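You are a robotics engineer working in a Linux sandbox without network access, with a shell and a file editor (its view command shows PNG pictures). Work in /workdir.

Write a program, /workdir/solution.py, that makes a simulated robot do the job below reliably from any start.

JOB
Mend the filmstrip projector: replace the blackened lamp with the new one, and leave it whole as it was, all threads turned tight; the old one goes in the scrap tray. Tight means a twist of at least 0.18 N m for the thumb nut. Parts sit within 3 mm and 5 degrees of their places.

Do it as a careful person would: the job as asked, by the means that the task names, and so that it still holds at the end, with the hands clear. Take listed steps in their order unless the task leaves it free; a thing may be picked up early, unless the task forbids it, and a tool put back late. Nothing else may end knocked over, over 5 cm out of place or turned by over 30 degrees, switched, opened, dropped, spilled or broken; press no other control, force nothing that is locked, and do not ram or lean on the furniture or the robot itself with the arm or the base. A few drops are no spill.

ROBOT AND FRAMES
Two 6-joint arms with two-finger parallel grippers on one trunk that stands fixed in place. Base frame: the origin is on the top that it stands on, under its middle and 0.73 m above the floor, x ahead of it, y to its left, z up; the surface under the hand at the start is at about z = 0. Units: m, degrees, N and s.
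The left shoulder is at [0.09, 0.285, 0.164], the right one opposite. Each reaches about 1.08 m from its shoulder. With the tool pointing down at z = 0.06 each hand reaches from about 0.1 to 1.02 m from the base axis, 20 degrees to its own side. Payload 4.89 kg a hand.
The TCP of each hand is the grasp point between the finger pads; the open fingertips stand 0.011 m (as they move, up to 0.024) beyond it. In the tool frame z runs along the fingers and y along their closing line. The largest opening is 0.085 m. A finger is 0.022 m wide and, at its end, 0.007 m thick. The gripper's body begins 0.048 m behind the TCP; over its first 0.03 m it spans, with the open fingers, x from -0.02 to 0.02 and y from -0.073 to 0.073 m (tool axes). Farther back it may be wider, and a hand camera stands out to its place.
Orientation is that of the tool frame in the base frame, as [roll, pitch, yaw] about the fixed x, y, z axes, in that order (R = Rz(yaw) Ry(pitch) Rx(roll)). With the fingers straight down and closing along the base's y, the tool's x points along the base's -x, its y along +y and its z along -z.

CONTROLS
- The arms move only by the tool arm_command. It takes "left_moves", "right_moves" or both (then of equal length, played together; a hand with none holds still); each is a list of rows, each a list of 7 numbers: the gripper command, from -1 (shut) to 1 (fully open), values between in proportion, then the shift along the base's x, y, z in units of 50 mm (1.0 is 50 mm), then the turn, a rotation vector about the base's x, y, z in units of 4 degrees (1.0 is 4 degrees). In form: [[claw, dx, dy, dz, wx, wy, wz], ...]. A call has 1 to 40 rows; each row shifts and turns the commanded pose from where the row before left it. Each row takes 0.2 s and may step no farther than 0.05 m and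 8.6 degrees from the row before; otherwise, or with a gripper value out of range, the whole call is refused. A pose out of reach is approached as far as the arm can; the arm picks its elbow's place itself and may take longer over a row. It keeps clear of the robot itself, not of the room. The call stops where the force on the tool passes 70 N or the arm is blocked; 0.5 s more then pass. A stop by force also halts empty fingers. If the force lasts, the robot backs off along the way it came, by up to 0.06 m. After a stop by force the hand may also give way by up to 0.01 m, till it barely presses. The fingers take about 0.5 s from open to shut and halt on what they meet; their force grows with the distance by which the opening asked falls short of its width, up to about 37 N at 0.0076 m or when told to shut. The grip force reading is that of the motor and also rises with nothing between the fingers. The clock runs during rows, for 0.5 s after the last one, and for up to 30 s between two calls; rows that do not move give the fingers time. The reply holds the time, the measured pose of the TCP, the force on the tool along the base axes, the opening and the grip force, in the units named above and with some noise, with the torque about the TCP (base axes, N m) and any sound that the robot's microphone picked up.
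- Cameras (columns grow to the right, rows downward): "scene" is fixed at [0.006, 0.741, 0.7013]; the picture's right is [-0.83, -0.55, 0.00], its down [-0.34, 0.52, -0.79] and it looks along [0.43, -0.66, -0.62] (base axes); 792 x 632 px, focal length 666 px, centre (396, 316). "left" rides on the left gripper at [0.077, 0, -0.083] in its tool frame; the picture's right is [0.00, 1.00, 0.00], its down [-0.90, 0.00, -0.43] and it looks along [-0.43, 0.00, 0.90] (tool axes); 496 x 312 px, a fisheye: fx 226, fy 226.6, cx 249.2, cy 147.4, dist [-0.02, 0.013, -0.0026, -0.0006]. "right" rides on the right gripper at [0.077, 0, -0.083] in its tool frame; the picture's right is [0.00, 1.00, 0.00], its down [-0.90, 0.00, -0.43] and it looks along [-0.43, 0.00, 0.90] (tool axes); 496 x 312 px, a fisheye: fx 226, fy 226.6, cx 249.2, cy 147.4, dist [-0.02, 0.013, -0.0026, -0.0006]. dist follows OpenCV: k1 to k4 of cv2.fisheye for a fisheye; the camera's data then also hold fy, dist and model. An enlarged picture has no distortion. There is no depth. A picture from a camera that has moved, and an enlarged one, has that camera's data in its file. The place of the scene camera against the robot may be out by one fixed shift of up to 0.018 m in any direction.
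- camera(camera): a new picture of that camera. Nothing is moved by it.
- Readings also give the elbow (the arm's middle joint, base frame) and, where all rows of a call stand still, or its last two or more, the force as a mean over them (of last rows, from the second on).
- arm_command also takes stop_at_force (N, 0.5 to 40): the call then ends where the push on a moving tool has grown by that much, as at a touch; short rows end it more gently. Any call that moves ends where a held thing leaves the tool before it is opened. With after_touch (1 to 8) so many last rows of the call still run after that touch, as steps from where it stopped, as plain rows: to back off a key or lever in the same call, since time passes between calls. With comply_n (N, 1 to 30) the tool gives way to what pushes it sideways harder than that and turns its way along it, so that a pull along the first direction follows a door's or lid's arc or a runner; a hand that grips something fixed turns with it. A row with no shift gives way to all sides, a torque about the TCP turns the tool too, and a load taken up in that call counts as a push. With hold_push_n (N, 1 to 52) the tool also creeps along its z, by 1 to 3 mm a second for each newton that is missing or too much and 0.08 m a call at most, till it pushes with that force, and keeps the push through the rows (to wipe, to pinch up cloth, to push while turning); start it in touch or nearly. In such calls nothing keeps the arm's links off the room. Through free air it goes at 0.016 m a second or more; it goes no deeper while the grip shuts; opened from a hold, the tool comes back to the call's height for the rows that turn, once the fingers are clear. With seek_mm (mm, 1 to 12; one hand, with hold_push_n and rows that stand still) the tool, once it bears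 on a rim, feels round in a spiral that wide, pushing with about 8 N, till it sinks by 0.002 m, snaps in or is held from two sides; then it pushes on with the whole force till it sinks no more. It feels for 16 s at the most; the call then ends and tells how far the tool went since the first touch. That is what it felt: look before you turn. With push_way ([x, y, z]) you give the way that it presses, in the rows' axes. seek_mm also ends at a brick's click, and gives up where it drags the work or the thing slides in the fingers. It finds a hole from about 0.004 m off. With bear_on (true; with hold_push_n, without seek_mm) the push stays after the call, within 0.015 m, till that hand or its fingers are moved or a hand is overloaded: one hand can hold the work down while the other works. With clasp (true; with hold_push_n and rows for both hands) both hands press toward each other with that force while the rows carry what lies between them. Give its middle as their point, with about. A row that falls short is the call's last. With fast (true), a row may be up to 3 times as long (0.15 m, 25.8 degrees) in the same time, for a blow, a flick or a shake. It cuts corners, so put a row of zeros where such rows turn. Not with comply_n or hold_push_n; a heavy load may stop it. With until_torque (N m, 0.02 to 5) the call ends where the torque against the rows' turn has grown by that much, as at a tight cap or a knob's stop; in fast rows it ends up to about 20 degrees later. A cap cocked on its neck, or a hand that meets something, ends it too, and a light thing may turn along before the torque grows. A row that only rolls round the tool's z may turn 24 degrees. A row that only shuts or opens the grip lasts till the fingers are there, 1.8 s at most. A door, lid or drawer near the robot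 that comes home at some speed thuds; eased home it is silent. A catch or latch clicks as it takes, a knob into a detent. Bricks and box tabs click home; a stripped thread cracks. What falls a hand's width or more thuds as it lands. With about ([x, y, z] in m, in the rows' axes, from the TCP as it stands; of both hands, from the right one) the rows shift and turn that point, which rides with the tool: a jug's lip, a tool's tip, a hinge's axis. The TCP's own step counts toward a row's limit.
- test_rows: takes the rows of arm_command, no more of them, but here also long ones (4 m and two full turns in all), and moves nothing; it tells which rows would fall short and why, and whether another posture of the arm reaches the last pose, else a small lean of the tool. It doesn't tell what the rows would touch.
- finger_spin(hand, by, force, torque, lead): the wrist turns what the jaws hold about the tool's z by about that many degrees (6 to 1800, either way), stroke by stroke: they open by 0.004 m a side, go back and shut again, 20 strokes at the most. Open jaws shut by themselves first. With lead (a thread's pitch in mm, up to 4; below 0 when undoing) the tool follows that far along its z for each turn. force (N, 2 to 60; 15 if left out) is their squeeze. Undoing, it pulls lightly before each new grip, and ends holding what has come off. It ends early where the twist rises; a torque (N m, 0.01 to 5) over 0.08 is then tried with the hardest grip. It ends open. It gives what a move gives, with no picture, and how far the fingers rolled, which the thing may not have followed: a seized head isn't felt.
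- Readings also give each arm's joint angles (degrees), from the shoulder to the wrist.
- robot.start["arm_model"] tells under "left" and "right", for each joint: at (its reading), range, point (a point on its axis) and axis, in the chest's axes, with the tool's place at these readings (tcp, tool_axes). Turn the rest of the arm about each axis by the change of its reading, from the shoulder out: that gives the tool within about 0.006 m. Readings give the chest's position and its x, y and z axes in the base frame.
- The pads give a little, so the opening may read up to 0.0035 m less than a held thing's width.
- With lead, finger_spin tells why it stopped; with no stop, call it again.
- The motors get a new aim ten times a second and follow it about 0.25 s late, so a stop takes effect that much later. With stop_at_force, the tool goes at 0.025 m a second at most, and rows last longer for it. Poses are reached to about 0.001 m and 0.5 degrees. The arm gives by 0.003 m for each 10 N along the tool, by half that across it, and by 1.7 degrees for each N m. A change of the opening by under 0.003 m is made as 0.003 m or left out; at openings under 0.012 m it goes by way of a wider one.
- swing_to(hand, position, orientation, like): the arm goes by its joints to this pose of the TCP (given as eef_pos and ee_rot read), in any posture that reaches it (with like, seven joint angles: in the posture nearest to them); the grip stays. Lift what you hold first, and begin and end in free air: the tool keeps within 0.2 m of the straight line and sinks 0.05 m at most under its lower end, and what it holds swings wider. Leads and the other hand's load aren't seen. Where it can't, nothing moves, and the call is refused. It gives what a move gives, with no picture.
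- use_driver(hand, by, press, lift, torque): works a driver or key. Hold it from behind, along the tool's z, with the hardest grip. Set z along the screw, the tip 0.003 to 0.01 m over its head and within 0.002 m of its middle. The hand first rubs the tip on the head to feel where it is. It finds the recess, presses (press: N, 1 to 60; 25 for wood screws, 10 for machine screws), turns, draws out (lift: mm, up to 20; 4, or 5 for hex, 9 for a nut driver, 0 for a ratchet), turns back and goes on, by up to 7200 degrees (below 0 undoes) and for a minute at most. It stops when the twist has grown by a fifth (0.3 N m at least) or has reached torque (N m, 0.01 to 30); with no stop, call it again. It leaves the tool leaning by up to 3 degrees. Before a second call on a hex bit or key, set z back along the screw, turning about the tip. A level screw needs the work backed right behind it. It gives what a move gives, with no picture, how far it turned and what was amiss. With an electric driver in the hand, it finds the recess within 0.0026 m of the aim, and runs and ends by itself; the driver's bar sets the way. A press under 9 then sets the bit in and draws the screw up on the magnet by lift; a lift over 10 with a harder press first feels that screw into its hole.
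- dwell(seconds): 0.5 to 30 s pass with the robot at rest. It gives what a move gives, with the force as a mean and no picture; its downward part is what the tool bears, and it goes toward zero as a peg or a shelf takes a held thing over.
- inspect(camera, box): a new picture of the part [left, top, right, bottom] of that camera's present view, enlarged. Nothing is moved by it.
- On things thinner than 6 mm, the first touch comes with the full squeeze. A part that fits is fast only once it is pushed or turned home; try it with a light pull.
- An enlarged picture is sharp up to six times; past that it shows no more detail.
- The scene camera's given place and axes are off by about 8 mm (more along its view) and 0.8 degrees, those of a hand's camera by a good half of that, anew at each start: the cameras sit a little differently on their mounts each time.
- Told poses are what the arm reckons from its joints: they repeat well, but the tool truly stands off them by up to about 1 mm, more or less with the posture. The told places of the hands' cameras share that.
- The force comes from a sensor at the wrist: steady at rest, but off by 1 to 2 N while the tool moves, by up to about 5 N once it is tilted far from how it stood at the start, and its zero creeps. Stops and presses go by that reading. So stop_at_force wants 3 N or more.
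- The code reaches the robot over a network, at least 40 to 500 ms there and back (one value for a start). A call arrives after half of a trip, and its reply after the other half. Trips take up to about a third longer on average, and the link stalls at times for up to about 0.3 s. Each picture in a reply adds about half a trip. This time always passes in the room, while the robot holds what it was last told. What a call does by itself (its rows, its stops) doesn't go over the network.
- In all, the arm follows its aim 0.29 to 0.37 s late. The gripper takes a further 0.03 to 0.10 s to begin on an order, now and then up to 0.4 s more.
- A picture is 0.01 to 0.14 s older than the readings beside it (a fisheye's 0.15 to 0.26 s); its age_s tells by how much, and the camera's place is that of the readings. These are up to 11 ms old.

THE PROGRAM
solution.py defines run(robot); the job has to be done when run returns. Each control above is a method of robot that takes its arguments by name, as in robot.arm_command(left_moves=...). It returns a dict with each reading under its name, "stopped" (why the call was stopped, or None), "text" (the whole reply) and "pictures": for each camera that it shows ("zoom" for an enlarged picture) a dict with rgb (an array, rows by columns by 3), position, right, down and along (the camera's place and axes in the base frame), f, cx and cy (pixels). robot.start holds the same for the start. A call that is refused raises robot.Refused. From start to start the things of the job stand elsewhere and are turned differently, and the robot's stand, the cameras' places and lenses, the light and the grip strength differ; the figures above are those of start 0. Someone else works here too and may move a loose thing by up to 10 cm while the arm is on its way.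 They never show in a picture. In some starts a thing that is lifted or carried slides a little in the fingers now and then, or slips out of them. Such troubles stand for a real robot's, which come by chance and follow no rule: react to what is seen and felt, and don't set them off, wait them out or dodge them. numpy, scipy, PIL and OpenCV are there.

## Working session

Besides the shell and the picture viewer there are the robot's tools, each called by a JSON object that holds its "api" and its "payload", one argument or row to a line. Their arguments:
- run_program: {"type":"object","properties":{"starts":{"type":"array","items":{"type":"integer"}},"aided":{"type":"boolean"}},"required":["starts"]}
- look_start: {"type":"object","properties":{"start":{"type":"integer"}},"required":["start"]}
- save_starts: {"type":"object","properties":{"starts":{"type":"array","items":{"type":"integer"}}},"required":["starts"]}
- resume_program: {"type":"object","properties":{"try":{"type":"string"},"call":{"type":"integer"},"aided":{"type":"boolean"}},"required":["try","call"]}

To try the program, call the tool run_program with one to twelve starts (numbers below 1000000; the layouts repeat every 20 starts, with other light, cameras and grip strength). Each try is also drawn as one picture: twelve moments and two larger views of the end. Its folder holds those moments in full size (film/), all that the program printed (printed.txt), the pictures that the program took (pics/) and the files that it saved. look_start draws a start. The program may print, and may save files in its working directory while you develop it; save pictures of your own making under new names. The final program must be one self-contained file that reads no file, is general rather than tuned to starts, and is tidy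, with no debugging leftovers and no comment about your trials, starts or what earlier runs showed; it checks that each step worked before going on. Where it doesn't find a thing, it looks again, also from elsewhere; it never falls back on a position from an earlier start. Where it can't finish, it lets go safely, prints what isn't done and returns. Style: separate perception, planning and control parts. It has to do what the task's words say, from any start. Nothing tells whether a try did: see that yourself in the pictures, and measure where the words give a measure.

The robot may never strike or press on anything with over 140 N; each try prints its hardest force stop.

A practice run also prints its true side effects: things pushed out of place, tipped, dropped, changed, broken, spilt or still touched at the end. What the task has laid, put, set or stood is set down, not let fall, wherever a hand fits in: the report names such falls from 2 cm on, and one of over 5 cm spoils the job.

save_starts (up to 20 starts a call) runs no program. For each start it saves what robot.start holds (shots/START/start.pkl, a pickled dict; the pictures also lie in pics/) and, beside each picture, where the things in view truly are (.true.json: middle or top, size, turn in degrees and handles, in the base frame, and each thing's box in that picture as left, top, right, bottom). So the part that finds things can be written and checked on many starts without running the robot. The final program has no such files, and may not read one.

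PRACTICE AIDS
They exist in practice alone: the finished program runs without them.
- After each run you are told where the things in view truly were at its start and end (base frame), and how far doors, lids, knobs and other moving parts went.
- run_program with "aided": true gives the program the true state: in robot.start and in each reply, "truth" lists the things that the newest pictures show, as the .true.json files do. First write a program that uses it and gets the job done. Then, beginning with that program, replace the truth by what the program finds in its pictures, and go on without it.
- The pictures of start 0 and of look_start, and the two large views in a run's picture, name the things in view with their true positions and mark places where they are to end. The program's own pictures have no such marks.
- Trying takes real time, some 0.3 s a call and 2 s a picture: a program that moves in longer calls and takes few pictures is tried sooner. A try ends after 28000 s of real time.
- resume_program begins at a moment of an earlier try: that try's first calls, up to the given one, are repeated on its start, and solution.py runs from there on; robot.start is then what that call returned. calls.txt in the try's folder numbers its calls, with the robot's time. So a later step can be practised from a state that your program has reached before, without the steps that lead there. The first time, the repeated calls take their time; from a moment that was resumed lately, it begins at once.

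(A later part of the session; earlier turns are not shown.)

```bash
cd /workdir && wc -l src/* && cat src/a_geometry.py src/b_models.py
```

```text
  196 src/a_geometry.py
  188 src/b_models.py
  465 src/c_perception.py
  269 src/d_planning.py
  119 src/e_control.py
  453 src/f_job.py
 1690 total
"""Replace the blackened lamp of a filmstrip projector with the new one.

The left arm does the work and looks with its own camera. Lengths are in metres, angles in
degrees, and poses are 4 x 4 matrices in the base frame unless a name says otherwise.
"""
import itertools
from copy import copy
from dataclasses import dataclass
from functools import lru_cache, partial

import cv2
import numpy as np
from numpy.linalg import inv, norm
from scipy import ndimage
from scipy.optimize import least_squares
from scipy.spatial.transform import Rotation


class Failure(Exception):
    """A step did not work."""


# ==================================================================================================
# Geometry
# ==================================================================================================

def turn(x=0.0, y=0.0, z=0.0):
    """The pose that turns by a rotation vector."""
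    pose = np.eye(4)
    pose[:3, :3] = cv2.Rodrigues(np.radians([x, y, z], dtype=float))[0]
    return pose


def shift(x=0.0, y=0.0, z=0.0):
    pose = np.eye(4)
    pose[:3, 3] = x, y, z
    return pose


def place(pose):
    return pose[:3, 3]


def carry(pose, points):
    return np.asarray(points) @ pose[:3, :3].T + place(pose)


def turned(pose, rotation):
    """The pose turned about its own origin by a rotation given in the outer frame."""
    return shift(*place(pose)) @ rotation @ shift(*-place(pose)) @ pose


def rotation_between(start, end):
    return Rotation.from_matrix(end[:3, :3] @ start[:3, :3].T).as_rotvec(degrees=True)


def swing(start, end):
    """The rotation vector that takes one unit vector to another by the shortest way."""
    axis = np.cross(start, end)
    return axis / max(norm(axis), 1e-12) * np.degrees(np.arctan2(norm(axis), np.dot(start, end)))


def unit(vectors):
    return vectors / np.maximum(norm(vectors, axis=-1, keepdims=True), 1e-12)


def heading(vector):
    return np.degrees(np.arctan2(vector[1], vector[0]))


def tilt(pose):
    return np.degrees(np.arccos(np.clip(pose[2, 2], -1, 1)))


def grid(xs, ys, z=0.0):
    x, y = np.meshgrid(xs, ys, indexing="ij")
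    return np.stack([x, y, np.full_like(x, z)], -1)


def line(start, end, step=0.001):
    """Points along a straight edge, each with the edge's direction."""
    start, end = np.asarray(start, float), np.asarray(end, float)
    count = int(np.clip(norm(end - start) / step, 2, 100))
    points = start + np.outer((np.arange(count) + 0.5) / count, end - start)
    return np.c_[points, np.tile(unit(end - start), (count, 1))]


def polygon(corners):
    return np.vstack([line(a, b) for a, b in zip(corners, np.roll(corners, -1, 0))])


def rectangle(x0, x1, y0, y1, z):
    return polygon([(x0, y0, z), (x1, y0, z), (x1, y1, z), (x0, y1, z)])


def circle(radius, z, x=0.0, y=0.0):
    angle = np.linspace(0, 2 * np.pi, int(max(24, 6000 * radius)), endpoint=False)
    c, s = np.cos(angle), np.sin(angle)
    return np.c_[x + radius * c, y + radius * s, z + 0 * c, -s, c, 0 * c]


def moved(pose, samples):
    """Points with directions (n x 6) in the outer frame."""
    return np.c_[carry(pose, samples[:, :3]), samples[:, 3:] @ pose[:3, :3].T]


def outer_distance(gaps):
    return norm(np.maximum(gaps, 0), axis=-1) + np.minimum(gaps.max(-1), 0)


class Block:
    """A box between two corners."""

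    opaque = True

    def __init__(self, x0, x1, y0, y1, z0, z1):
        self.low, self.high = np.array([x0, y0, z0]), np.array([x1, y1, z1])
        uprights = [line((x, y, z0), (x, y, z1)) for x in (x0, x1) for y in (y0, y1)]
        self.edges = np.vstack([rectangle(x0, x1, y0, y1, z) for z in (z0, z1)] + uprights)
        self.skin = np.empty((0, 6))
        self.points = np.vstack([self.edges[::7, :3], *itertools.product((x0, x1), (y0, y1), (z0, z1))])

    def distance(self, points):
        return outer_distance(np.maximum(self.low - points, points - self.high))


class Round:
    """A body of revolution about an upright axis, from pairs of height and radius."""

    def __init__(self, *profile, x=0.0, y=0.0, opaque=True):
        self.opaque = opaque
        self.heights, self.radii = np.array(profile, float).T
        self.axis = np.array([x, y])
        self.edges = np.vstack([circle(r, z, x, y) for z, r in (profile[0], profile[-1])])
        self.points = np.vstack([circle(r, z, x, y)[::6, :3] for z, r in profile])
        side = [line((r0, 0, z0), (r1, 0, z1)) for (z0, r0), (z1, r1) in zip(profile, profile[1:])]
        bends = [np.r_[r, 0, z, unit(before[-1, 3:] * (1 - share) + after[0, 3:] * share)]
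                 for (z, r), before, after in zip(profile[1:], side, side[1:])
                 for share in np.linspace(0, 1, 12)]
        side = np.vstack(side + bends)
        side[:, 3:] = np.cross([0, 1, 0], side[:, 3:])
        self.skin = np.vstack([moved(shift(x, y) @ turn(z=a), side) for a in range(0, 360, 5)])

    def distance(self, points):
        z = points[..., 2]
        out = norm(points[..., :2] - self.axis, axis=-1) - np.interp(z, self.heights, self.radii)
        along = np.maximum(self.heights[0] - z, z - self.heights[-1])
        return outer_distance(np.stack([out, along], -1))


class Shape:
    """Solids whose edges show in a picture, marks drawn on them, and bulk that only takes room."""

    def __init__(self, solids=(), marks=(), bulk=()):
        self.solids = [*solids, *bulk]
        self.edges = np.vstack([np.empty((0, 6)), *(solid.edges for solid in solids), *marks])
        self.skin = np.vstack([np.empty((0, 6)), *(solid.skin for solid in solids)])
        self.points = np.vstack([solid.points for solid in self.solids])
        self.middle = np.round((self.points.min(0) + self.points.max(0)) / 2, 3)
        self.radius = norm(self.points - self.middle, axis=1).max()

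    def distance(self, points, opaque=False):
        return np.min([solid.distance(points) for solid in self.solids if solid.opaque or not opaque], axis=0)

    def outline(self, eye):
        """Edges and rims as they run for an eye in the shape's frame, hidden ones included."""
        sight = unit(eye - self.skin[:, :3])
        rim = np.abs(np.sum(sight * self.skin[:, 3:], 1)) < 0.045
        rims = np.c_[self.skin[rim, :3], np.cross(sight[rim], self.skin[rim, 3:])]
        return np.vstack([self.edges, rims])


@dataclass
class Body:
    shape: Shape
    pose: np.ndarray

    @property
    def middle(self):
        return carry(self.pose, self.shape.middle)

    @property
    def points(self):
        return carry(self.pose, self.shape.points)

    def distance(self, points, opaque=False):
        return self.shape.distance(carry(inv(self.pose), points), opaque)

    def gap(self, other, enough=0.03):
        """The distance to another body; beyond `enough` it is only a lower bound."""
        bound = norm(self.middle - other.middle) - self.shape.radius - other.shape.radius
        if bound > enough:
            return bound
        return min(self.distance(other.points).min(), other.distance(self.points).min())


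# ==================================================================================================
# Models of the hand and of the things
# ==================================================================================================

FULL_OPENING = 0.085
PAD = 0.011
DOWN = turn(y=180)
CAMERA = Shape(bulk=[Block(0.050, 0.110, -0.028, 0.028, -0.135, -0.070),
                     Block(0.030, 0.080, -0.028, 0.028, -0.150, -0.110)])


def fingertip(opening):
    """How far the fingertips stand beyond the TCP."""
    return 0.0245 - 0.0135 * (opening / FULL_OPENING) ** 2.6


@lru_cache(maxsize=None)
def gripper(millimetres):
    """The gripper at an opening, in the tool frame."""
    tip, gap = fingertip(millimetres / 1000), millimetres / 2000
    links = [(PAD, 0.008, tip - 0.020, tip), (0.013, 0.015, tip - 0.042, tip - 0.020),
             (0.020, 0.032, -0.050, tip - 0.042)]
    fingers = [Block(-x, x, *sorted((side * gap, side * (gap + thick))), z0, z1)
               for x, thick, z0, z1 in links for side in (-1, 1)]
    return Shape(bulk=fingers + [Block(-0.020, 0.020, -0.073, 0.073, -0.085, -0.048),
                                 Block(-0.039, 0.039, -0.060, 0.060, -0.180, -0.085)])


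def hand(tool, opening):
    return Body(gripper(round(opening * 1000)), tool)


# Each tint tests a pixel's redness, blueness and brightness: log ratios, relative to the table's.
TINTS = {
    "table": lambda r, b, v: (r + b < 0.13) & (r > -0.2) & (r < 0.09) & (b > -0.13) & (b < 0.12),
    "blue": lambda r, b, v: (b > 0.13) & (b - r > 0.14),
    "red": lambda r, b, v: (r > 0.6) & (b > -0.3),
    "wood": lambda r, b, v: (r > 0.18) & (r < 0.5) & (b < -0.08) & (b > -0.42),
    "brass": lambda r, b, v: np.where(((b < -0.24) & (r > 0.08) & (r < 0.7)) | ((v > 0.45) & (b < 0.05)) | (v > 0.7),
                                      1.0, 0.5 * ((b < -0.05) & (r > 0.1) & (r < 0.7))),
    "clear": lambda r, b, v: (r + b > 0.075) & (r < 0.28) & (b > -0.04) & (b - r < 0.13) & (v > -0.8),
    "black": lambda r, b, v: (r + b > 0.11) & (r < 0.45) & (b > -0.1) & (b - r < 0.16) & (v < -0.1),
}


def patch(x0, x1, y0, y1, z, columns=4, rows=4):
    return grid(np.linspace(x0, x1, columns), np.linspace(y0, y1, rows), z).reshape(-1, 3)


def rings(radius, *heights, count=8):
    angle = np.linspace(0, 2 * np.pi, count, endpoint=False)
    return np.array([(radius * np.cos(a), radius * np.sin(a), z) for z in heights for a in angle])


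def border(x0, x1, y0, y1, z, count=24):
    points = rectangle(x0, x1, y0, y1, z)[:, :3]
    return points[::len(points) // count]


@dataclass
class Pinch:
    """A way to hold a part. The pads meet `height` up its axis and reach `depth` past that point."""
    height: float
    depth: float
    width: float
    opening: float
    way: tuple = None  # the closing line in the part's frame; None for any diameter


@dataclass
class Kind:
    """A sort of thing. Its frame stands on the middle of its foot, with z up."""
    shape: Shape
    patches: list  # (tint, points) that tell it in a picture; "not " before a tint turns the test round
    period: float = 0  # the turn about z after which it looks the same; 0 if it is round
    rests: tuple = ((0, 0),)  # the turns about x and y in which it can lie
    topples: tuple = ()  # turns from which it falls by itself into a more upright rest
    pinches: tuple = ()  # the first is the one with which it goes on the projector
    support: float = 0.4  # the share of its outline that has to show as edges

    def resting(self, rest):
        """The pose in which it lies on the plane z = 0, its middle over the origin."""
        pose = turn(*rest) @ shift(*-self.shape.middle)
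        return shift(z=-carry(pose, self.shape.points)[:, 2].min()) @ pose


POST = 0.042
POST_TOP = 0.150
TRAY_FLOOR = 0.004

# The projector's frame stands under the lamp, with x along the two posts and the lens toward -y.
PROJECTOR = Kind(
    Shape([Block(-0.0622, 0.0622, -0.155, 0.0445, 0, 0.028),
           Block(-0.0505, 0.0505, -0.0245, 0.0245, 0.028, 0.036),
           *(Round((0.036, 0.005), (0.112, 0.005), x=x) for x in (-POST, POST)),
           *(Round((0.112, 0.003), (0.149, 0.003), (POST_TOP, 0.002), x=x) for x in (-POST, POST)),
           *(Round((0.028, 0.012), (0.092, 0.012), x=x, y=-0.068) for x in (-0.046, 0.046)),
           *(Round((0.092, 0.0068), (0.102, 0.0065), x=x, y=-0.068) for x in (-0.046, 0.046))],
          bulk=[Block(-0.031, 0.031, -0.072, -0.057, 0.028, 0.107),
                Block(-0.019, 0.019, -0.150, -0.030, 0.055, 0.094),
                Round((0.036, 0.018), (0.042, 0.018)), Round((0.042, 0.011), (0.052, 0.011))]),
    [("blue", np.vstack([patch(-0.056, -0.04, -0.148, -0.1, 0.028, 2), patch(0.04, 0.056, -0.148, -0.1, 0.028, 2),
                         patch(-0.056, 0.056, 0.038, 0.038, 0.028, 8, 1)])),
     ("blue", patch(-0.026, 0.026, -0.065, -0.065, 0.105, 6, 1)),
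     ("not blue", patch(-0.012, 0.012, -0.145, -0.085, 0.08, 3)),
     ("not blue", patch(-0.046, 0.046, -0.074, -0.062, 0.092, 2, 3)),
     ("not blue", border(-0.072, 0.072, -0.165, 0.055, 0.028))],
    period=360, support=0.25)

HOOD = Kind(
    Shape([Block(-0.055, 0.055, -0.029, 0.029, 0, 0.104)],
          [rectangle(x - 0.0015, x + 0.0015, -0.02, 0.02, 0.104) for x in 0.008 * np.arange(-2, 3)]),
    [("blue", border(-0.053, 0.053, -0.027, 0.027, 0.102)), ("blue", border(-0.053, 0.053, -0.027, 0.027, 0.002))],
    period=180, pinches=(Pinch(0.095, 0.010, 0.058, 0.080, (0, 1, 0)),))

BAR = Kind(
    Shape([Block(-0.05, 0.05, -0.011, 0.011, 0, 0.0038), Block(-0.0178, 0.0178, -0.007, 0.007, 0.0038, 0.0165)],
          [circle(0.0042, z, x) for x in (-POST, POST) for z in (0, 0.0038)]),
    [("brass", np.vstack([border(-0.048, 0.048, -0.008, 0.008, 0.002), patch(-0.015, 0.015, -0.004, 0.004, 0.013, 4, 2)]))],
    period=180, rests=((0, 0), (107, 0), (180, 0)), topples=((35, 0), (135, 0)),
    pinches=(Pinch(0.012, 0.0055, 0.014, 0.034, (0, 1, 0)), Pinch(0.0185, 0.0055, 0.0356, 0.052, (1, 0, 0)),
             Pinch(0.002, 0.0025, 0.022, 0.032, (0, 1, 0))))

CHIMNEY = Kind(
    Shape([Round((0, 0.022), (0.075, 0.022))], [circle(0.022, 0.058), circle(0.022, 0.008)]),
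    [("black", np.vstack([rings(0.019, 0.061, 0.073), rings(0.008, 0.067)]))],
    rests=((0, 0), (0, 90), (0, 180)),
    pinches=(Pinch(0.068, 0.008, 0.044, 0.062), Pinch(0.0375, 0.012, 0.044, 0.062), Pinch(0.012, 0.008, 0.044, 0.062)))

NUT = Kind(
    Shape([Round((0.004, 0.0132), (0.014, 0.0132)), Round((0, 0.006), (0.004, 0.006))],
          [circle(0.0032, z) for z in (0, 0.014)]),
    [("brass", rings(0.011, 0.006, 0.013))],
    rests=((0, 0), (0, 90), (0, 180)), topples=((0, 15),), pinches=(Pinch(0.009, 0.006, 0.027, 0.045),))


def lamp_kind(glass):
    return Kind(
        Shape([Round((0, 0.008), (0.018, 0.008)),
               Round((0.018, 0.008), (0.0247, 0.0123), (0.052, 0.0123), (0.0597, 0.0085), (0.062, 0.001),
                     opaque=glass == "black")]),
        [(glass, np.vstack([rings(0.010, 0.028, 0.04, 0.052), rings(0.004, 0.058)])),
         ("brass", rings(0.005, 0.005, 0.011, 0.017))],
        rests=((0, 0), (0, 90)), support=0.35,
        pinches=(Pinch(0.041, 0.009, 0.0245, 0.039), Pinch(0.031, 0.008, 0.062, 0.078, (0, 0, 1))))


TRAY = Kind(
    Shape(marks=[rectangle(-0.055, 0.055, -0.045, 0.045, z) for z in (0.001, 0.020)],
          bulk=[Block(-0.055, 0.055, -0.045, 0.045, 0, TRAY_FLOOR),
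                *(Block(x - 0.002, x + 0.002, -0.045, 0.045, 0, 0.020) for x in (-0.053, 0.053)),
                *(Block(-0.055, 0.055, y - 0.002, y + 0.002, 0, 0.020) for y in (-0.043, 0.043))]),
    [("red", border(-0.051, 0.051, -0.041, 0.041, 0.018)), ("not red", border(-0.064, 0.064, -0.054, 0.054, 0.018))],
    period=180)

HOLDER = Kind(
    Shape([Block(-0.04, 0.04, -0.04, 0.04, 0, 0.010), Round((0.010, 0.013), (0.022, 0.013))]),
    [("wood", border(-0.037, 0.037, -0.037, 0.037, 0.010)), ("not wood", border(-0.047, 0.047, -0.047, 0.047, 0.005))],
    period=90)

LEAFLET = Kind(
    Shape([Block(0, 0.002, -0.21, 0.21, 0, 0.297)]),
    [("clear", np.array([(0, y, z) for y in np.linspace(-0.202, 0.202, 12) for z in (0.008, 0.11)])),
     ("table", patch(-0.012, -0.012, -0.2, 0.2, -0.006, 1, 12)),
     ("not clear", np.array([(0, y, z) for y in (-0.222, 0.222) for z in (0.01, 0.04, 0.07, 0.1)]))],
    period=360, rests=((0, 26.8),))

KINDS = {"projector": PROJECTOR, "leaflet": LEAFLET, "tray": TRAY, "holder": HOLDER,
         "hood": HOOD, "clamp bar": BAR, "chimney": CHIMNEY, "first nut": NUT, "second nut": NUT,
         "old lamp": lamp_kind("black"), "new lamp": lamp_kind("clear")}


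@dataclass
class Seat:
    """Where a part sits on the projector, and how high over that it first meets its guide."""
    pose: np.ndarray
    entry: float


SEATS = {"old lamp": Seat(shift(z=0.042), 0.010), "new lamp": Seat(shift(z=0.042), 0.010),
         "chimney": Seat(shift(z=0.036), 0.006), "clamp bar": Seat(shift(z=0.1115), 0.038),
         "hood": Seat(shift(z=0.030), 0.019),
         "first nut": Seat(shift(-POST, 0, 0.134), 0.016), "second nut": Seat(shift(POST, 0, 0.134), 0.016)}
NUTS = ("first nut", "second nut")
COVERS = ("chimney", "clamp bar", "hood")
SUPPORTS = ("projector", "hood", "tray", "holder")
```

```bash
cd /workdir && cat src/c_perception.py
```

```text
# ==================================================================================================
# Perception
# ==================================================================================================

CONTRAST = np.array([[0.58, 0.58, 0.58], [2.1, -2.1, 0], [1.2, 1.2, -2.4]], np.float32)
MAP_CELL = 0.004
MAP = grid(np.arange(0.04, 0.70, MAP_CELL), np.arange(-0.56, 0.60, MAP_CELL))


def camera_pose(picture):
    pose = shift(*picture["position"])
    axes = np.array([picture["right"], picture["down"], picture["along"]]).T
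    pose[:3, :3] = Rotation.from_matrix(axes).as_matrix()
    return pose


def project(lens, camera, points):
    local = carry(inv(camera), points)
    flat = local[..., :2] / np.maximum(local[..., 2:], 1e-4)
    if "dist" in lens:
        angle = np.arctan(norm(flat, axis=-1, keepdims=True))
        flat = unit(flat) * angle * np.polyval([*lens["dist"][::-1], 1], angle ** 2)
    return flat * (lens["f"], lens.get("fy", lens["f"])) + (lens["cx"], lens["cy"])


def nudge(values):
    """The pose for a shift in millimetres and a rotation vector."""
    return shift(*np.asarray(values[:3]) / 1000) @ turn(*values[3:6])


def sample(image, pixels, outside=0.0):
    count = pixels.size // 2
    rows = np.resize(pixels.astype(np.float32), (count // 512 + 1, 512, 2))
    found = cv2.remap(image, rows, None, cv2.INTER_LINEAR, borderMode=cv2.BORDER_CONSTANT, borderValue=outside)
    return found.reshape(-1, *image.shape[2:])[:count].reshape(pixels.shape[:-1] + image.shape[2:])


class View:
    """A picture, the pose of its camera, and by name the bodies that were known when it was taken."""

    def __init__(self, picture, correction, table_colour, bodies):
        self.lens = picture
        self.camera = camera_pose(picture) @ correction
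        self.eye = place(self.camera)
        self.bodies = bodies
        rgb = cv2.GaussianBlur(picture["rgb"].astype(np.float32), (0, 0), 1.0)
        self.size = np.array(rgb.shape[1::-1])
        contrast = rgb @ CONTRAST.T
        self.dx = cv2.Sobel(contrast, cv2.CV_32F, 1, 0) / 8
        self.dy = cv2.Sobel(contrast, cv2.CV_32F, 0, 1) / 8
        self.grain = 1.0 + 1.5 * np.median(np.sqrt((self.dx ** 2 + self.dy ** 2).sum(-1)))
        red, green, blue = np.moveaxis(np.log(rgb + 6), -1, 0)
        self.colour = np.stack([red - green, blue - green, (red + green + blue) / 3], -1)
        if table_colour is None:
            seen = sample(self.colour, self.project(MAP[5:100, 65:250]), (np.nan,) * 3)
            table_colour = np.nanmedian(seen, axis=(0, 1))
        self.table_colour = table_colour

    def without(self, *names):
        view = copy(self)
        view.bodies = {name: body for name, body in self.bodies.items() if name not in names}
        return view

    def project(self, points):
        return project(self.lens, self.camera, points)

    def pixel_size(self, point):
        return norm(point - self.eye) / self.lens["f"]

    def mask(self, bodies, margin=2):
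        """The pixels that the bodies cover."""
        mask = np.zeros(self.size[::-1], np.uint8)
        for body in bodies:
            for solid in body.shape.solids:
                points = carry(body.pose, solid.points)
                points = points[(points - self.eye) @ self.camera[:3, 2] > 0.02]
                if len(points) > 2:
                    cv2.fillConvexPoly(mask, cv2.convexHull(self.project(points).astype(np.int32)), 1)
        return cv2.dilate(mask, np.ones((2 * margin + 1,) * 2, np.uint8)) > 0

    def tint(self, name):
        image = np.float32(TINTS[name.removeprefix("not ")](*np.moveaxis(self.colour - self.table_colour, -1, 0)))
        return 1 - image if name.startswith("not ") else image

    def shows(self, points, bodies=()):
        """Which points lie in the picture with no body before them."""
        pixels = self.project(points)
        seen = np.all((pixels > 5) & (pixels < self.size - 6), -1)
        if "dist" in self.lens:
            seen &= norm(pixels - self.size / 2, axis=-1) < 0.46 * self.size[0]
        ways, lengths = unit(self.eye - points), norm(self.eye - points, axis=-1)
        for body in (*bodies, *self.bodies.values()):
            reach = np.maximum(np.sum((body.middle - points) * ways, -1, keepdims=True), 0)
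            rays = np.flatnonzero(seen & (norm(points + reach * ways - body.middle, axis=-1) < body.shape.radius))
            gone = np.full(len(rays), 0.0006)
            while len(rays):
                gap = body.distance(points[rays] + gone[:, None] * ways[rays], opaque=True)
                seen[rays[gap < -0.0002]] = False
                gone += np.maximum(gap, 0.0003 + 0.15 * np.minimum(gone, 0.015))
                going = seen[rays] & (gone < np.minimum(reach[rays, 0] + body.shape.radius, lengths[rays]))
                rays, gone = rays[going], gone[going]
        return seen

    def outline(self, body, spacing=4):
        """The body's visible edge points in its own frame, and the edges' normals in the picture."""
        local = body.shape.outline(carry(inv(body.pose), self.eye))
        world = moved(body.pose, local)
        pixels = self.project(world[:, :3])
        along = unit(self.project(world[:, :3] + 1e-4 * world[:, 3:]) - pixels)
        seen = np.flatnonzero(self.shows(world[:, :3], [body]))
        _, first = np.unique(pixels[seen] // spacing, axis=0, return_index=True)
        keep = seen[first]
        return local[keep, :3], along[keep, ::-1] * (1, -1)

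    def edges_at(self, pixels, normals):
        """The contrast along the normals, and how clearly it is an edge that runs that way (0 to 1)."""
        dx, dy = sample(self.dx, pixels), sample(self.dy, pixels)
        nx, ny = normals[..., :1], normals[..., 1:]
        across, along = norm(dx * nx + dy * ny, axis=-1), norm(dy * nx - dx * ny, axis=-1)
        return across, np.maximum(across ** 2 - 3 * along ** 2, 0) / (across ** 2 + self.grain ** 2)

    def edge_offsets(self, pixels, normals, reach):
        """How far the nearest clear edge lies along each normal, and how clear it is."""
        steps = np.arange(-reach - 1, reach + 1.1, 0.5)
        contrast, clarity = self.edges_at(pixels[:, None] + steps[:, None] * normals[:, None], normals[:, None])
        before, here, after = contrast[:, :-2], contrast[:, 1:-1], contrast[:, 2:]
        clarity = clarity[:, 1:-1] * ((here >= before) & (here > after))
        best = np.arange(len(pixels)), np.argmax(clarity * here ** 0.3 * np.exp(-(steps[1:-1] / reach) ** 2), 1)
        bend = np.minimum(before - 2 * here + after, -1e-6)[best]
        return steps[1:-1][best[1]] + np.clip(0.25 * (before - after)[best] / bend, -0.3, 0.3), clarity[best]


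class Colours:
    """How well a thing of one kind would account for the colours in a view (0 to 1)."""

    def __init__(self, view, kind):
        self.view, self.kind = view, kind
        hidden = view.mask(body for name, body in view.bodies.items() if name not in SUPPORTS)
        self.maps = [cv2.GaussianBlur(np.where(hidden, np.float32(0.5), view.tint(tint)), (0, 0), 1.0)
                     for tint, _ in kind.patches]

    def score(self, pose, shifts=np.zeros((1, 3))):
        shares = [sample(image, self.view.project(carry(pose, points) + shifts[:, None]), 0.5).mean(-1)
                  for image, (_, points) in zip(self.maps, self.kind.patches)]
        if self.kind.pinches:
            around = carry(pose, self.kind.shape.middle) + rings(self.kind.shape.radius + 0.006, 0, count=16)
            shares.append(1 - sample(self.maps[0], self.view.project(around + shifts[:, None]), 0.5).mean(-1))
        return np.prod(shares, 0) ** (1 / len(shares))

    def search(self, resting, centre, radius, count=3):
        """The best poses on the level of `centre` and within `radius` of it."""
        size = self.kind.shape.radius
        step = np.clip(size / 12, 0.0025, 0.007)
        span = np.arange(-radius, radius, step)
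        spots = grid(span, span).reshape(-1, 3)
        spots = spots[norm(spots, axis=1) < radius] + centre
        anchors = carry(resting, self.kind.patches[0][1])
        slack = round(norm(anchors[:, :2], axis=1).min() / self.view.pixel_size(centre))
        wanted = cv2.dilate(np.float32(self.maps[0] > 0.7), np.ones((2 * slack + 1,) * 2))
        spots = spots[sample(wanted, self.view.project(spots + (0, 0, anchors[:, 2].mean()))) > 0.5]
        if not len(spots):
            return []
        period = self.kind.period if abs(resting[2, 2]) > 0.99 else 360
        twist = np.degrees(2 * step / size) * (period > 0)
        yaws = np.arange(0, period, twist) if period else [0]
        scores = np.array([self.score(turn(z=yaw) @ resting, spots) for yaw in yaws])
        poses = []
        while len(poses) < count and scores.max() > 0.45:
            yaw, spot = np.unravel_index(scores.argmax(), scores.shape)
            poses.append(self.polish(shift(*spots[spot]) @ turn(z=yaws[yaw]) @ resting, step, twist))
            scores[:, norm(spots - spots[spot], axis=1) < min(size, 0.04)] = 0
        return poses

    def polish(self, pose, step, twist):
        for scale in (1, 0.5, 0.25):
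            shifts = patch(-1, 1, -1, 1, 0, 5, 5) * step * scale
            pivot = shift(*carry(pose, self.kind.shape.middle))
            poses = [pivot @ turn(z=share * twist * scale) @ inv(pivot) @ pose for share in (0, -0.3, 0.3, -0.6, 0.6)]
            scores = np.array([self.score(trial, shifts) - 0.1 * norm(shifts, axis=1) for trial in poses])
            best = np.unravel_index(scores.argmax(), scores.shape)
            pose = shift(*shifts[best[1]]) @ poses[best[0]]
        return pose


def slide(view, body, radius, axes):
    """The body's pose, shifted in the x-y plane of `axes` to where its outline meets most edges."""
    points, normals = view.outline(body, spacing=7)
    if len(points) < 8:
        return body.pose
    step = 2 * view.pixel_size(body.middle)
    span = step * np.arange(-(radius // step), radius // step + 1)
    shifts = grid(span, span).reshape(-1, 3) @ axes[:3, :3].T
    _, clarity = view.edges_at(view.project(carry(body.pose, points) + shifts[:, None]), normals)
    return shift(*shifts[np.argmax(clarity.mean(1) - 2 * norm(shifts, axis=1))]) @ body.pose


def fit_edges(views, body, spread, axes, reaches=(7, 4, 2.5, 2)):
    """The pose at which the body's outline lies on the edges in the views, and their support (0 to 1).

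    `spread` tells how far it may lie from the given pose, in millimetres and degrees along `axes`.
    """
    pivot = shift(*body.middle - place(axes)) @ axes
    stiffness = np.asarray(spread, float) ** -2
    values = np.zeros(6)

    def pose_at(trial):
        return pivot @ nudge(trial) @ inv(pivot) @ body.pose

    def pixels_at(trial):
        pose = pose_at(trial)
        return [view.project(carry(pose, points)) for view, (points, _) in zip(views, outlines)]

    for index, reach in enumerate(reaches):
        if index % 2 == 0:
            outlines = [view.outline(Body(body.shape, pose_at(values))) for view in views]
            if min(len(points) for points, _ in outlines) < 15:
                return body.pose, 0.0
            normals = np.vstack([normal for _, normal in outlines])
        for _ in range(2):
            pixels = pixels_at(values)
            offsets, clarity = np.hstack([view.edge_offsets(spots, normal, reach)
                                          for view, spots, (_, normal) in zip(views, pixels, outlines)])
            slopes = np.stack([np.sum((np.vstack(pixels_at(values + 0.01 * way)) - np.vstack(pixels)) * normals, 1)
                               for way in np.eye(6)], 1) / 0.01
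            change = np.zeros(6)
            for width in np.array([1, 0.6, 0.4, 0.3, 0.3]) * reach:
                weights = 0.25 * clarity / (1 + ((offsets - slopes @ change) / width) ** 2) ** 2
                change = np.linalg.solve(slopes.T @ (weights[:, None] * slopes) + np.diag(stiffness),
                                         slopes.T @ (weights * offsets) - stiffness * values)
            values = values + change
    return pose_at(values), float(np.mean(clarity * np.exp(-((offsets - slopes @ change) / 1.5) ** 2)))


def solve_mount(views, poses):
    """The camera's error on its mount and the hood's pose, from the hood's pose as each view has it."""
    corners = patch(-0.05, 0.05, -0.028, 0.028, 0.104, 3, 3)
    level = shift(*place(poses[0])[:2], SEATS["hood"].pose[2, 3]) @ turn(z=heading(poses[0][:3, 0]))

    def hood(values):
        return level @ nudge([*values[6:9], 0, 0, values[9]])

    def misses(values):
        pixels = [(project(view.lens, view.camera @ nudge(values), carry(hood(values), corners))
                   - view.project(carry(pose, corners))).ravel() for view, pose in zip(views, poses)]
        return np.r_[np.concatenate(pixels), values[:3] / 3, values[3:6] / 0.3, values[8] / 0.4]

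    result = least_squares(misses, np.zeros(10))
    return nudge(result.x), hood(result.x), float(np.sqrt(np.mean(result.fun ** 2)))


class Table:
    """Which part of the table is bare, and what lies on it besides the things of the job."""

    def __init__(self):
        self.bare = np.zeros(MAP.shape[:2], bool)
        self.covered = np.zeros(MAP.shape[:2], bool)
        self.room = np.zeros(MAP.shape[:2])
        self.heaps = np.ones(MAP.shape[:2])

    def update(self, view):
        pixels = view.project(MAP)
        steep = unit(view.eye - MAP)[..., 2] > 0.6
        seen = steep & (sample(np.float32(view.mask(view.bodies.values(), margin=4)), pixels, 1.0) == 0)
        bare = sample(view.tint("table"), pixels) > 0.5
        self.bare[seen], self.covered[seen] = bare[seen], ~bare[seen]
        self.room = ndimage.distance_transform_edt(ndimage.binary_closing(self.bare)) * MAP_CELL
        heaps = ndimage.binary_opening(self.covered, np.ones((5, 5)))
        self.heaps = (ndimage.distance_transform_edt(~heaps) - ndimage.distance_transform_edt(heaps)) * MAP_CELL

    def distance(self, points):
        """How far points are from the unknown things, which are taken for steep heaps."""
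        cells = ((points - MAP[0, 0]) / MAP_CELL)[:, :2].T
        aside = ndimage.map_coordinates(self.heaps, cells, order=1, mode="nearest")
        return np.maximum(0.55 * points[:, 2] + 0.83 * aside, points[:, 2] - 0.09)


class Scene:
    """What is known of the things: their poses, which are on the projector and which is held."""

    def __init__(self):
        self.poses = {}
        self.mounted = set()
        self.held = None
        self.in_hand = None
        self.table = Table()

    def body(self, name):
        return Body(KINDS[name].shape, self.poses[name])

    def bodies(self, *without):
        return {name: self.body(name) for name in self.poses if name not in (self.held, *without)}

    def load(self, tool, in_hand=None):
        return Body(KINDS[self.held].shape, tool @ (self.in_hand if in_hand is None else in_hand))

    def let_go(self, tool):
        self.poses[self.held], self.held = tool @ self.in_hand, None

    def seat(self, name):
        return self.poses["projector"] @ SEATS[name].pose

    def record(self, name, pose):
        """Note a pose; of those that look the same, the one nearest to the last known."""
        before, period = self.poses.get(name), KINDS[name].period
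        if before is not None and period:
            pose = max((pose @ turn(z=angle) for angle in range(0, 360, period)),
                       key=lambda twin: twin[:3, 0] @ before[:3, 0])
        if name == "projector":
            for part in self.mounted:
                self.poses[part] = pose @ (SEATS[part].pose if before is None else inv(before) @ self.poses[part])
        self.poses[name] = pose


class Eye:
    """Finds and measures things with the hand's camera, from wherever the hand is."""

    FLAT = (10, 10, 0.3, 0.1, 0.1, 10)
    RAISED = (10, 10, 5, 0.3, 0.3, 10)
    LOOSE = (10, 10, 6, 10, 10, 10)
    GUIDED = (0.5, 0.5, 4, 2, 2, 2)
    PINCHED = (6, 0.5, 6, 0.3, 5, 0.7)

    def __init__(self, arm, scene):
        self.arm, self.scene = arm, scene
        self.lens = arm.robot.start["pictures"][arm.side]
        self.mount = inv(arm.pose) @ camera_pose(self.lens)
        self.correction = np.eye(4)
        self.table_colour = None

    def view(self, point=None, half=None):
        """The whole picture, or an enlarged one that shows `half` to each side of a point."""
        if point is None:
            picture = self.arm.call("camera", camera=self.arm.side)["pictures"][self.arm.side]
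        else:
            camera = self.arm.pose @ self.mount @ self.correction
            size = np.array(self.lens["rgb"].shape[1::-1])
            reach = np.clip(self.lens["f"] * np.arctan(half / norm(point - place(camera))), 30, size.min() / 2)
            middle = np.clip(project(self.lens, camera, point), reach, size - reach)
            box = [int(edge) for edge in (*(middle - reach), *(middle + reach))]
            picture = self.arm.call("inspect", camera=self.arm.side, box=box)["pictures"]["zoom"]
        tool = camera_pose(picture) @ inv(self.mount)
        bodies = {"hand": hand(tool, self.arm.opening), **self.scene.bodies()}
        if self.scene.held:
            bodies[self.scene.held] = self.scene.load(tool)
        view = View(picture, self.correction, self.table_colour, bodies)
        self.table_colour = view.table_colour
        return view

    def close_view(self, name, margin=0.018):
        body = self.scene.load(self.arm.pose) if name == self.scene.held else self.scene.body(name)
        if name == "projector":
            return self.view(carry(body.pose, (0, -0.02, 0.1)), 0.085)
        return self.view(body.middle, body.shape.radius + margin)

    def measure(self, name, view, radius=0.010):
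        """Refine the place and heading of a thing that is about where it was. Tells whether it is there."""
        view = view.without(name)
        pose = slide(view, self.scene.body(name), radius, np.eye(4))
        pose, support = fit_edges([view], Body(KINDS[name].shape, pose), self.FLAT, np.eye(4))
        there = support > KINDS[name].support
        if there:
            self.scene.record(name, pose)
        return there

    def measure_load(self):
        """Refine the held part's pose in the hand. Tells whether it was seen there."""
        name = self.scene.held
        view = self.close_view(name).without(name)
        tool, load = view.bodies["hand"].pose, self.scene.load(view.bodies["hand"].pose)
        fits = []
        for pitch in (0, -8, 8, -16, 16):
            pivot = tool @ shift(z=0.015)
            pose = slide(view, Body(load.shape, pivot @ turn(y=pitch) @ inv(pivot) @ load.pose), 0.008, tool)
            fits.append(fit_edges([view], Body(load.shape, pose), self.PINCHED, tool))
            if fits[-1][1] > KINDS[name].support + 0.12:
                break
        pose, support = max(fits, key=lambda fit: fit[1])
        if support > KINDS[name].support:
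            self.scene.in_hand = inv(tool) @ pose
        return support > KINDS[name].support

    def sightings(self, name, view, centre, radius, count):
        """Poses that the colours speak for, the likeliest first."""
        kind = KINDS[name]
        colours = Colours(view, kind)
        poses = [pose for rest in kind.rests for pose in colours.search(kind.resting(rest), centre, radius, count)]
        return sorted(poses, key=lambda pose: -colours.score(pose)[0])

    def perches(self, body, view, height):
        """The places on the line of sight, up to that much higher, where something would bear the body."""
        supports = [other for name, other in view.bodies.items() if name in SUPPORTS]
        way = (view.eye - body.middle) / (view.eye - body.middle)[2]
        raised = [Body(body.shape, shift(*rise * way) @ body.pose) for rise in np.arange(0, height, 0.002)]
        free = [all(trial.gap(support) > -0.0025 for support in supports) for trial in raised]
        return [trial for trial, here, below in zip(raised, free, [False, *free]) if here and not below]

    def best_fit(self, name, views, bodies, spread, riders=()):
        """Fit a thing from each of some rough poses. Returns the best pose, or None if none convinces."""
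        kind, fits = KINDS[name], []
        colours = Colours(views[-1], kind)
        for body in bodies:
            views[-1].bodies.update({part: Body(KINDS[part].shape, body.pose @ SEATS[part].pose) for part in riders})
            start = Body(body.shape, slide(views[-1], body, 0.006, np.eye(4)))
            pose, support = fit_edges(views, start, spread, np.eye(4))
            fits.append((support, colours.score(pose)[0], pose))
        support, colour, pose = max(fits, key=lambda fit: fit[0] * fit[1] ** 0.5, default=(0, 0, None))
        return pose if colour > 0.5 and colour * support > 0.7 * kind.support else None

    def guesses(self, name, view, body):
        """The ways in which a thing may lie about where the given body is."""
        kind, level = KINDS[name], max(body.points[:, 2].min(), 0)
        near = [Body(kind.shape, pose) for pose in self.sightings(name, view, np.r_[body.middle[:2], level], 0.03, 1)]
        return [perch for guess in near for perch in self.perches(guess, view, 0.016)] if kind.pinches else near

    def find(self, name, wide, centre, radius):
        """Search a wide view for a thing, and make sure of it in an enlarged one."""
        kind, riders = KINDS[name], self.scene.mounted if name == "projector" else ()
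        wide, tried = wide.without(name, *riders), []
        for pose in self.sightings(name, wide, np.r_[centre[:2], 0], radius, 6):
            seen = Body(kind.shape, pose)
            bodies = self.perches(seen, wide, 0.15) if kind.pinches else [seen]
            if not bodies or any(norm(seen.middle - middle) < 0.02 for middle in tried):
                continue
            tried.append(seen.middle)
            view = self.view(bodies[-1].middle, 1.3 * kind.shape.radius + 0.02).without(name, *riders)
            guesses = [guess for body in bodies for guess in self.guesses(name, view, body)]
            pose = self.best_fit(name, [view], guesses, self.RAISED if kind.pinches or riders else self.FLAT, riders)
            if pose is not None:
                self.scene.record(name, pose)
                return True
            if len(tried) == 4:
                break
        return False

    def make_out(self, name, views):
        """Tell from close views which way a part lies, and measure it. Tells whether it is there."""
        views, body = [view.without(name) for view in views], self.scene.body(name)
        pose = self.best_fit(name, views, [body, *self.guesses(name, views[-1], body)], self.LOOSE)
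        if pose is not None:
            self.scene.record(name, pose)
        return pose is not None

    def finds_seated(self, name, view):
        """Whether a part is on its seat or in its guide over it; if so, it counts as mounted."""
        kind, seat, view = KINDS[name], self.scene.seat(name), view.without(name)
        pose, support = max((fit_edges([view], Body(kind.shape, shift(z=rise) @ seat), self.GUIDED, np.eye(4))
                             for rise in np.arange(0, SEATS[name].entry, 0.003)), key=lambda fit: fit[1])
        seated = support > kind.support and Colours(view.without(*self.scene.mounted), kind).score(pose)[0] > 0.5
        if seated:
            self.scene.record(name, pose)
            self.scene.mounted.add(name)
        return seated

    def missing(self, known=()):
        """The things, besides those known to be, that should be in sight but show neither colour nor outline."""
        names, wide = [], self.view()
        for name, body in self.scene.bodies(*self.scene.mounted, *known).items():
            view = wide.without(name, *(self.scene.mounted if name == "projector" else ()))
            tint, points = KINDS[name].patches[0]
            points = carry(body.pose, points)
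            points = points[view.shows(points) & (unit(view.eye - points)[:, 2] > 0.5)]
            faded = len(points) > 10 and sample(view.tint(tint), view.project(points)).mean() < 0.3
            if faded and not self.measure(name, self.close_view(name)):
                names.append(name)
        return names
```

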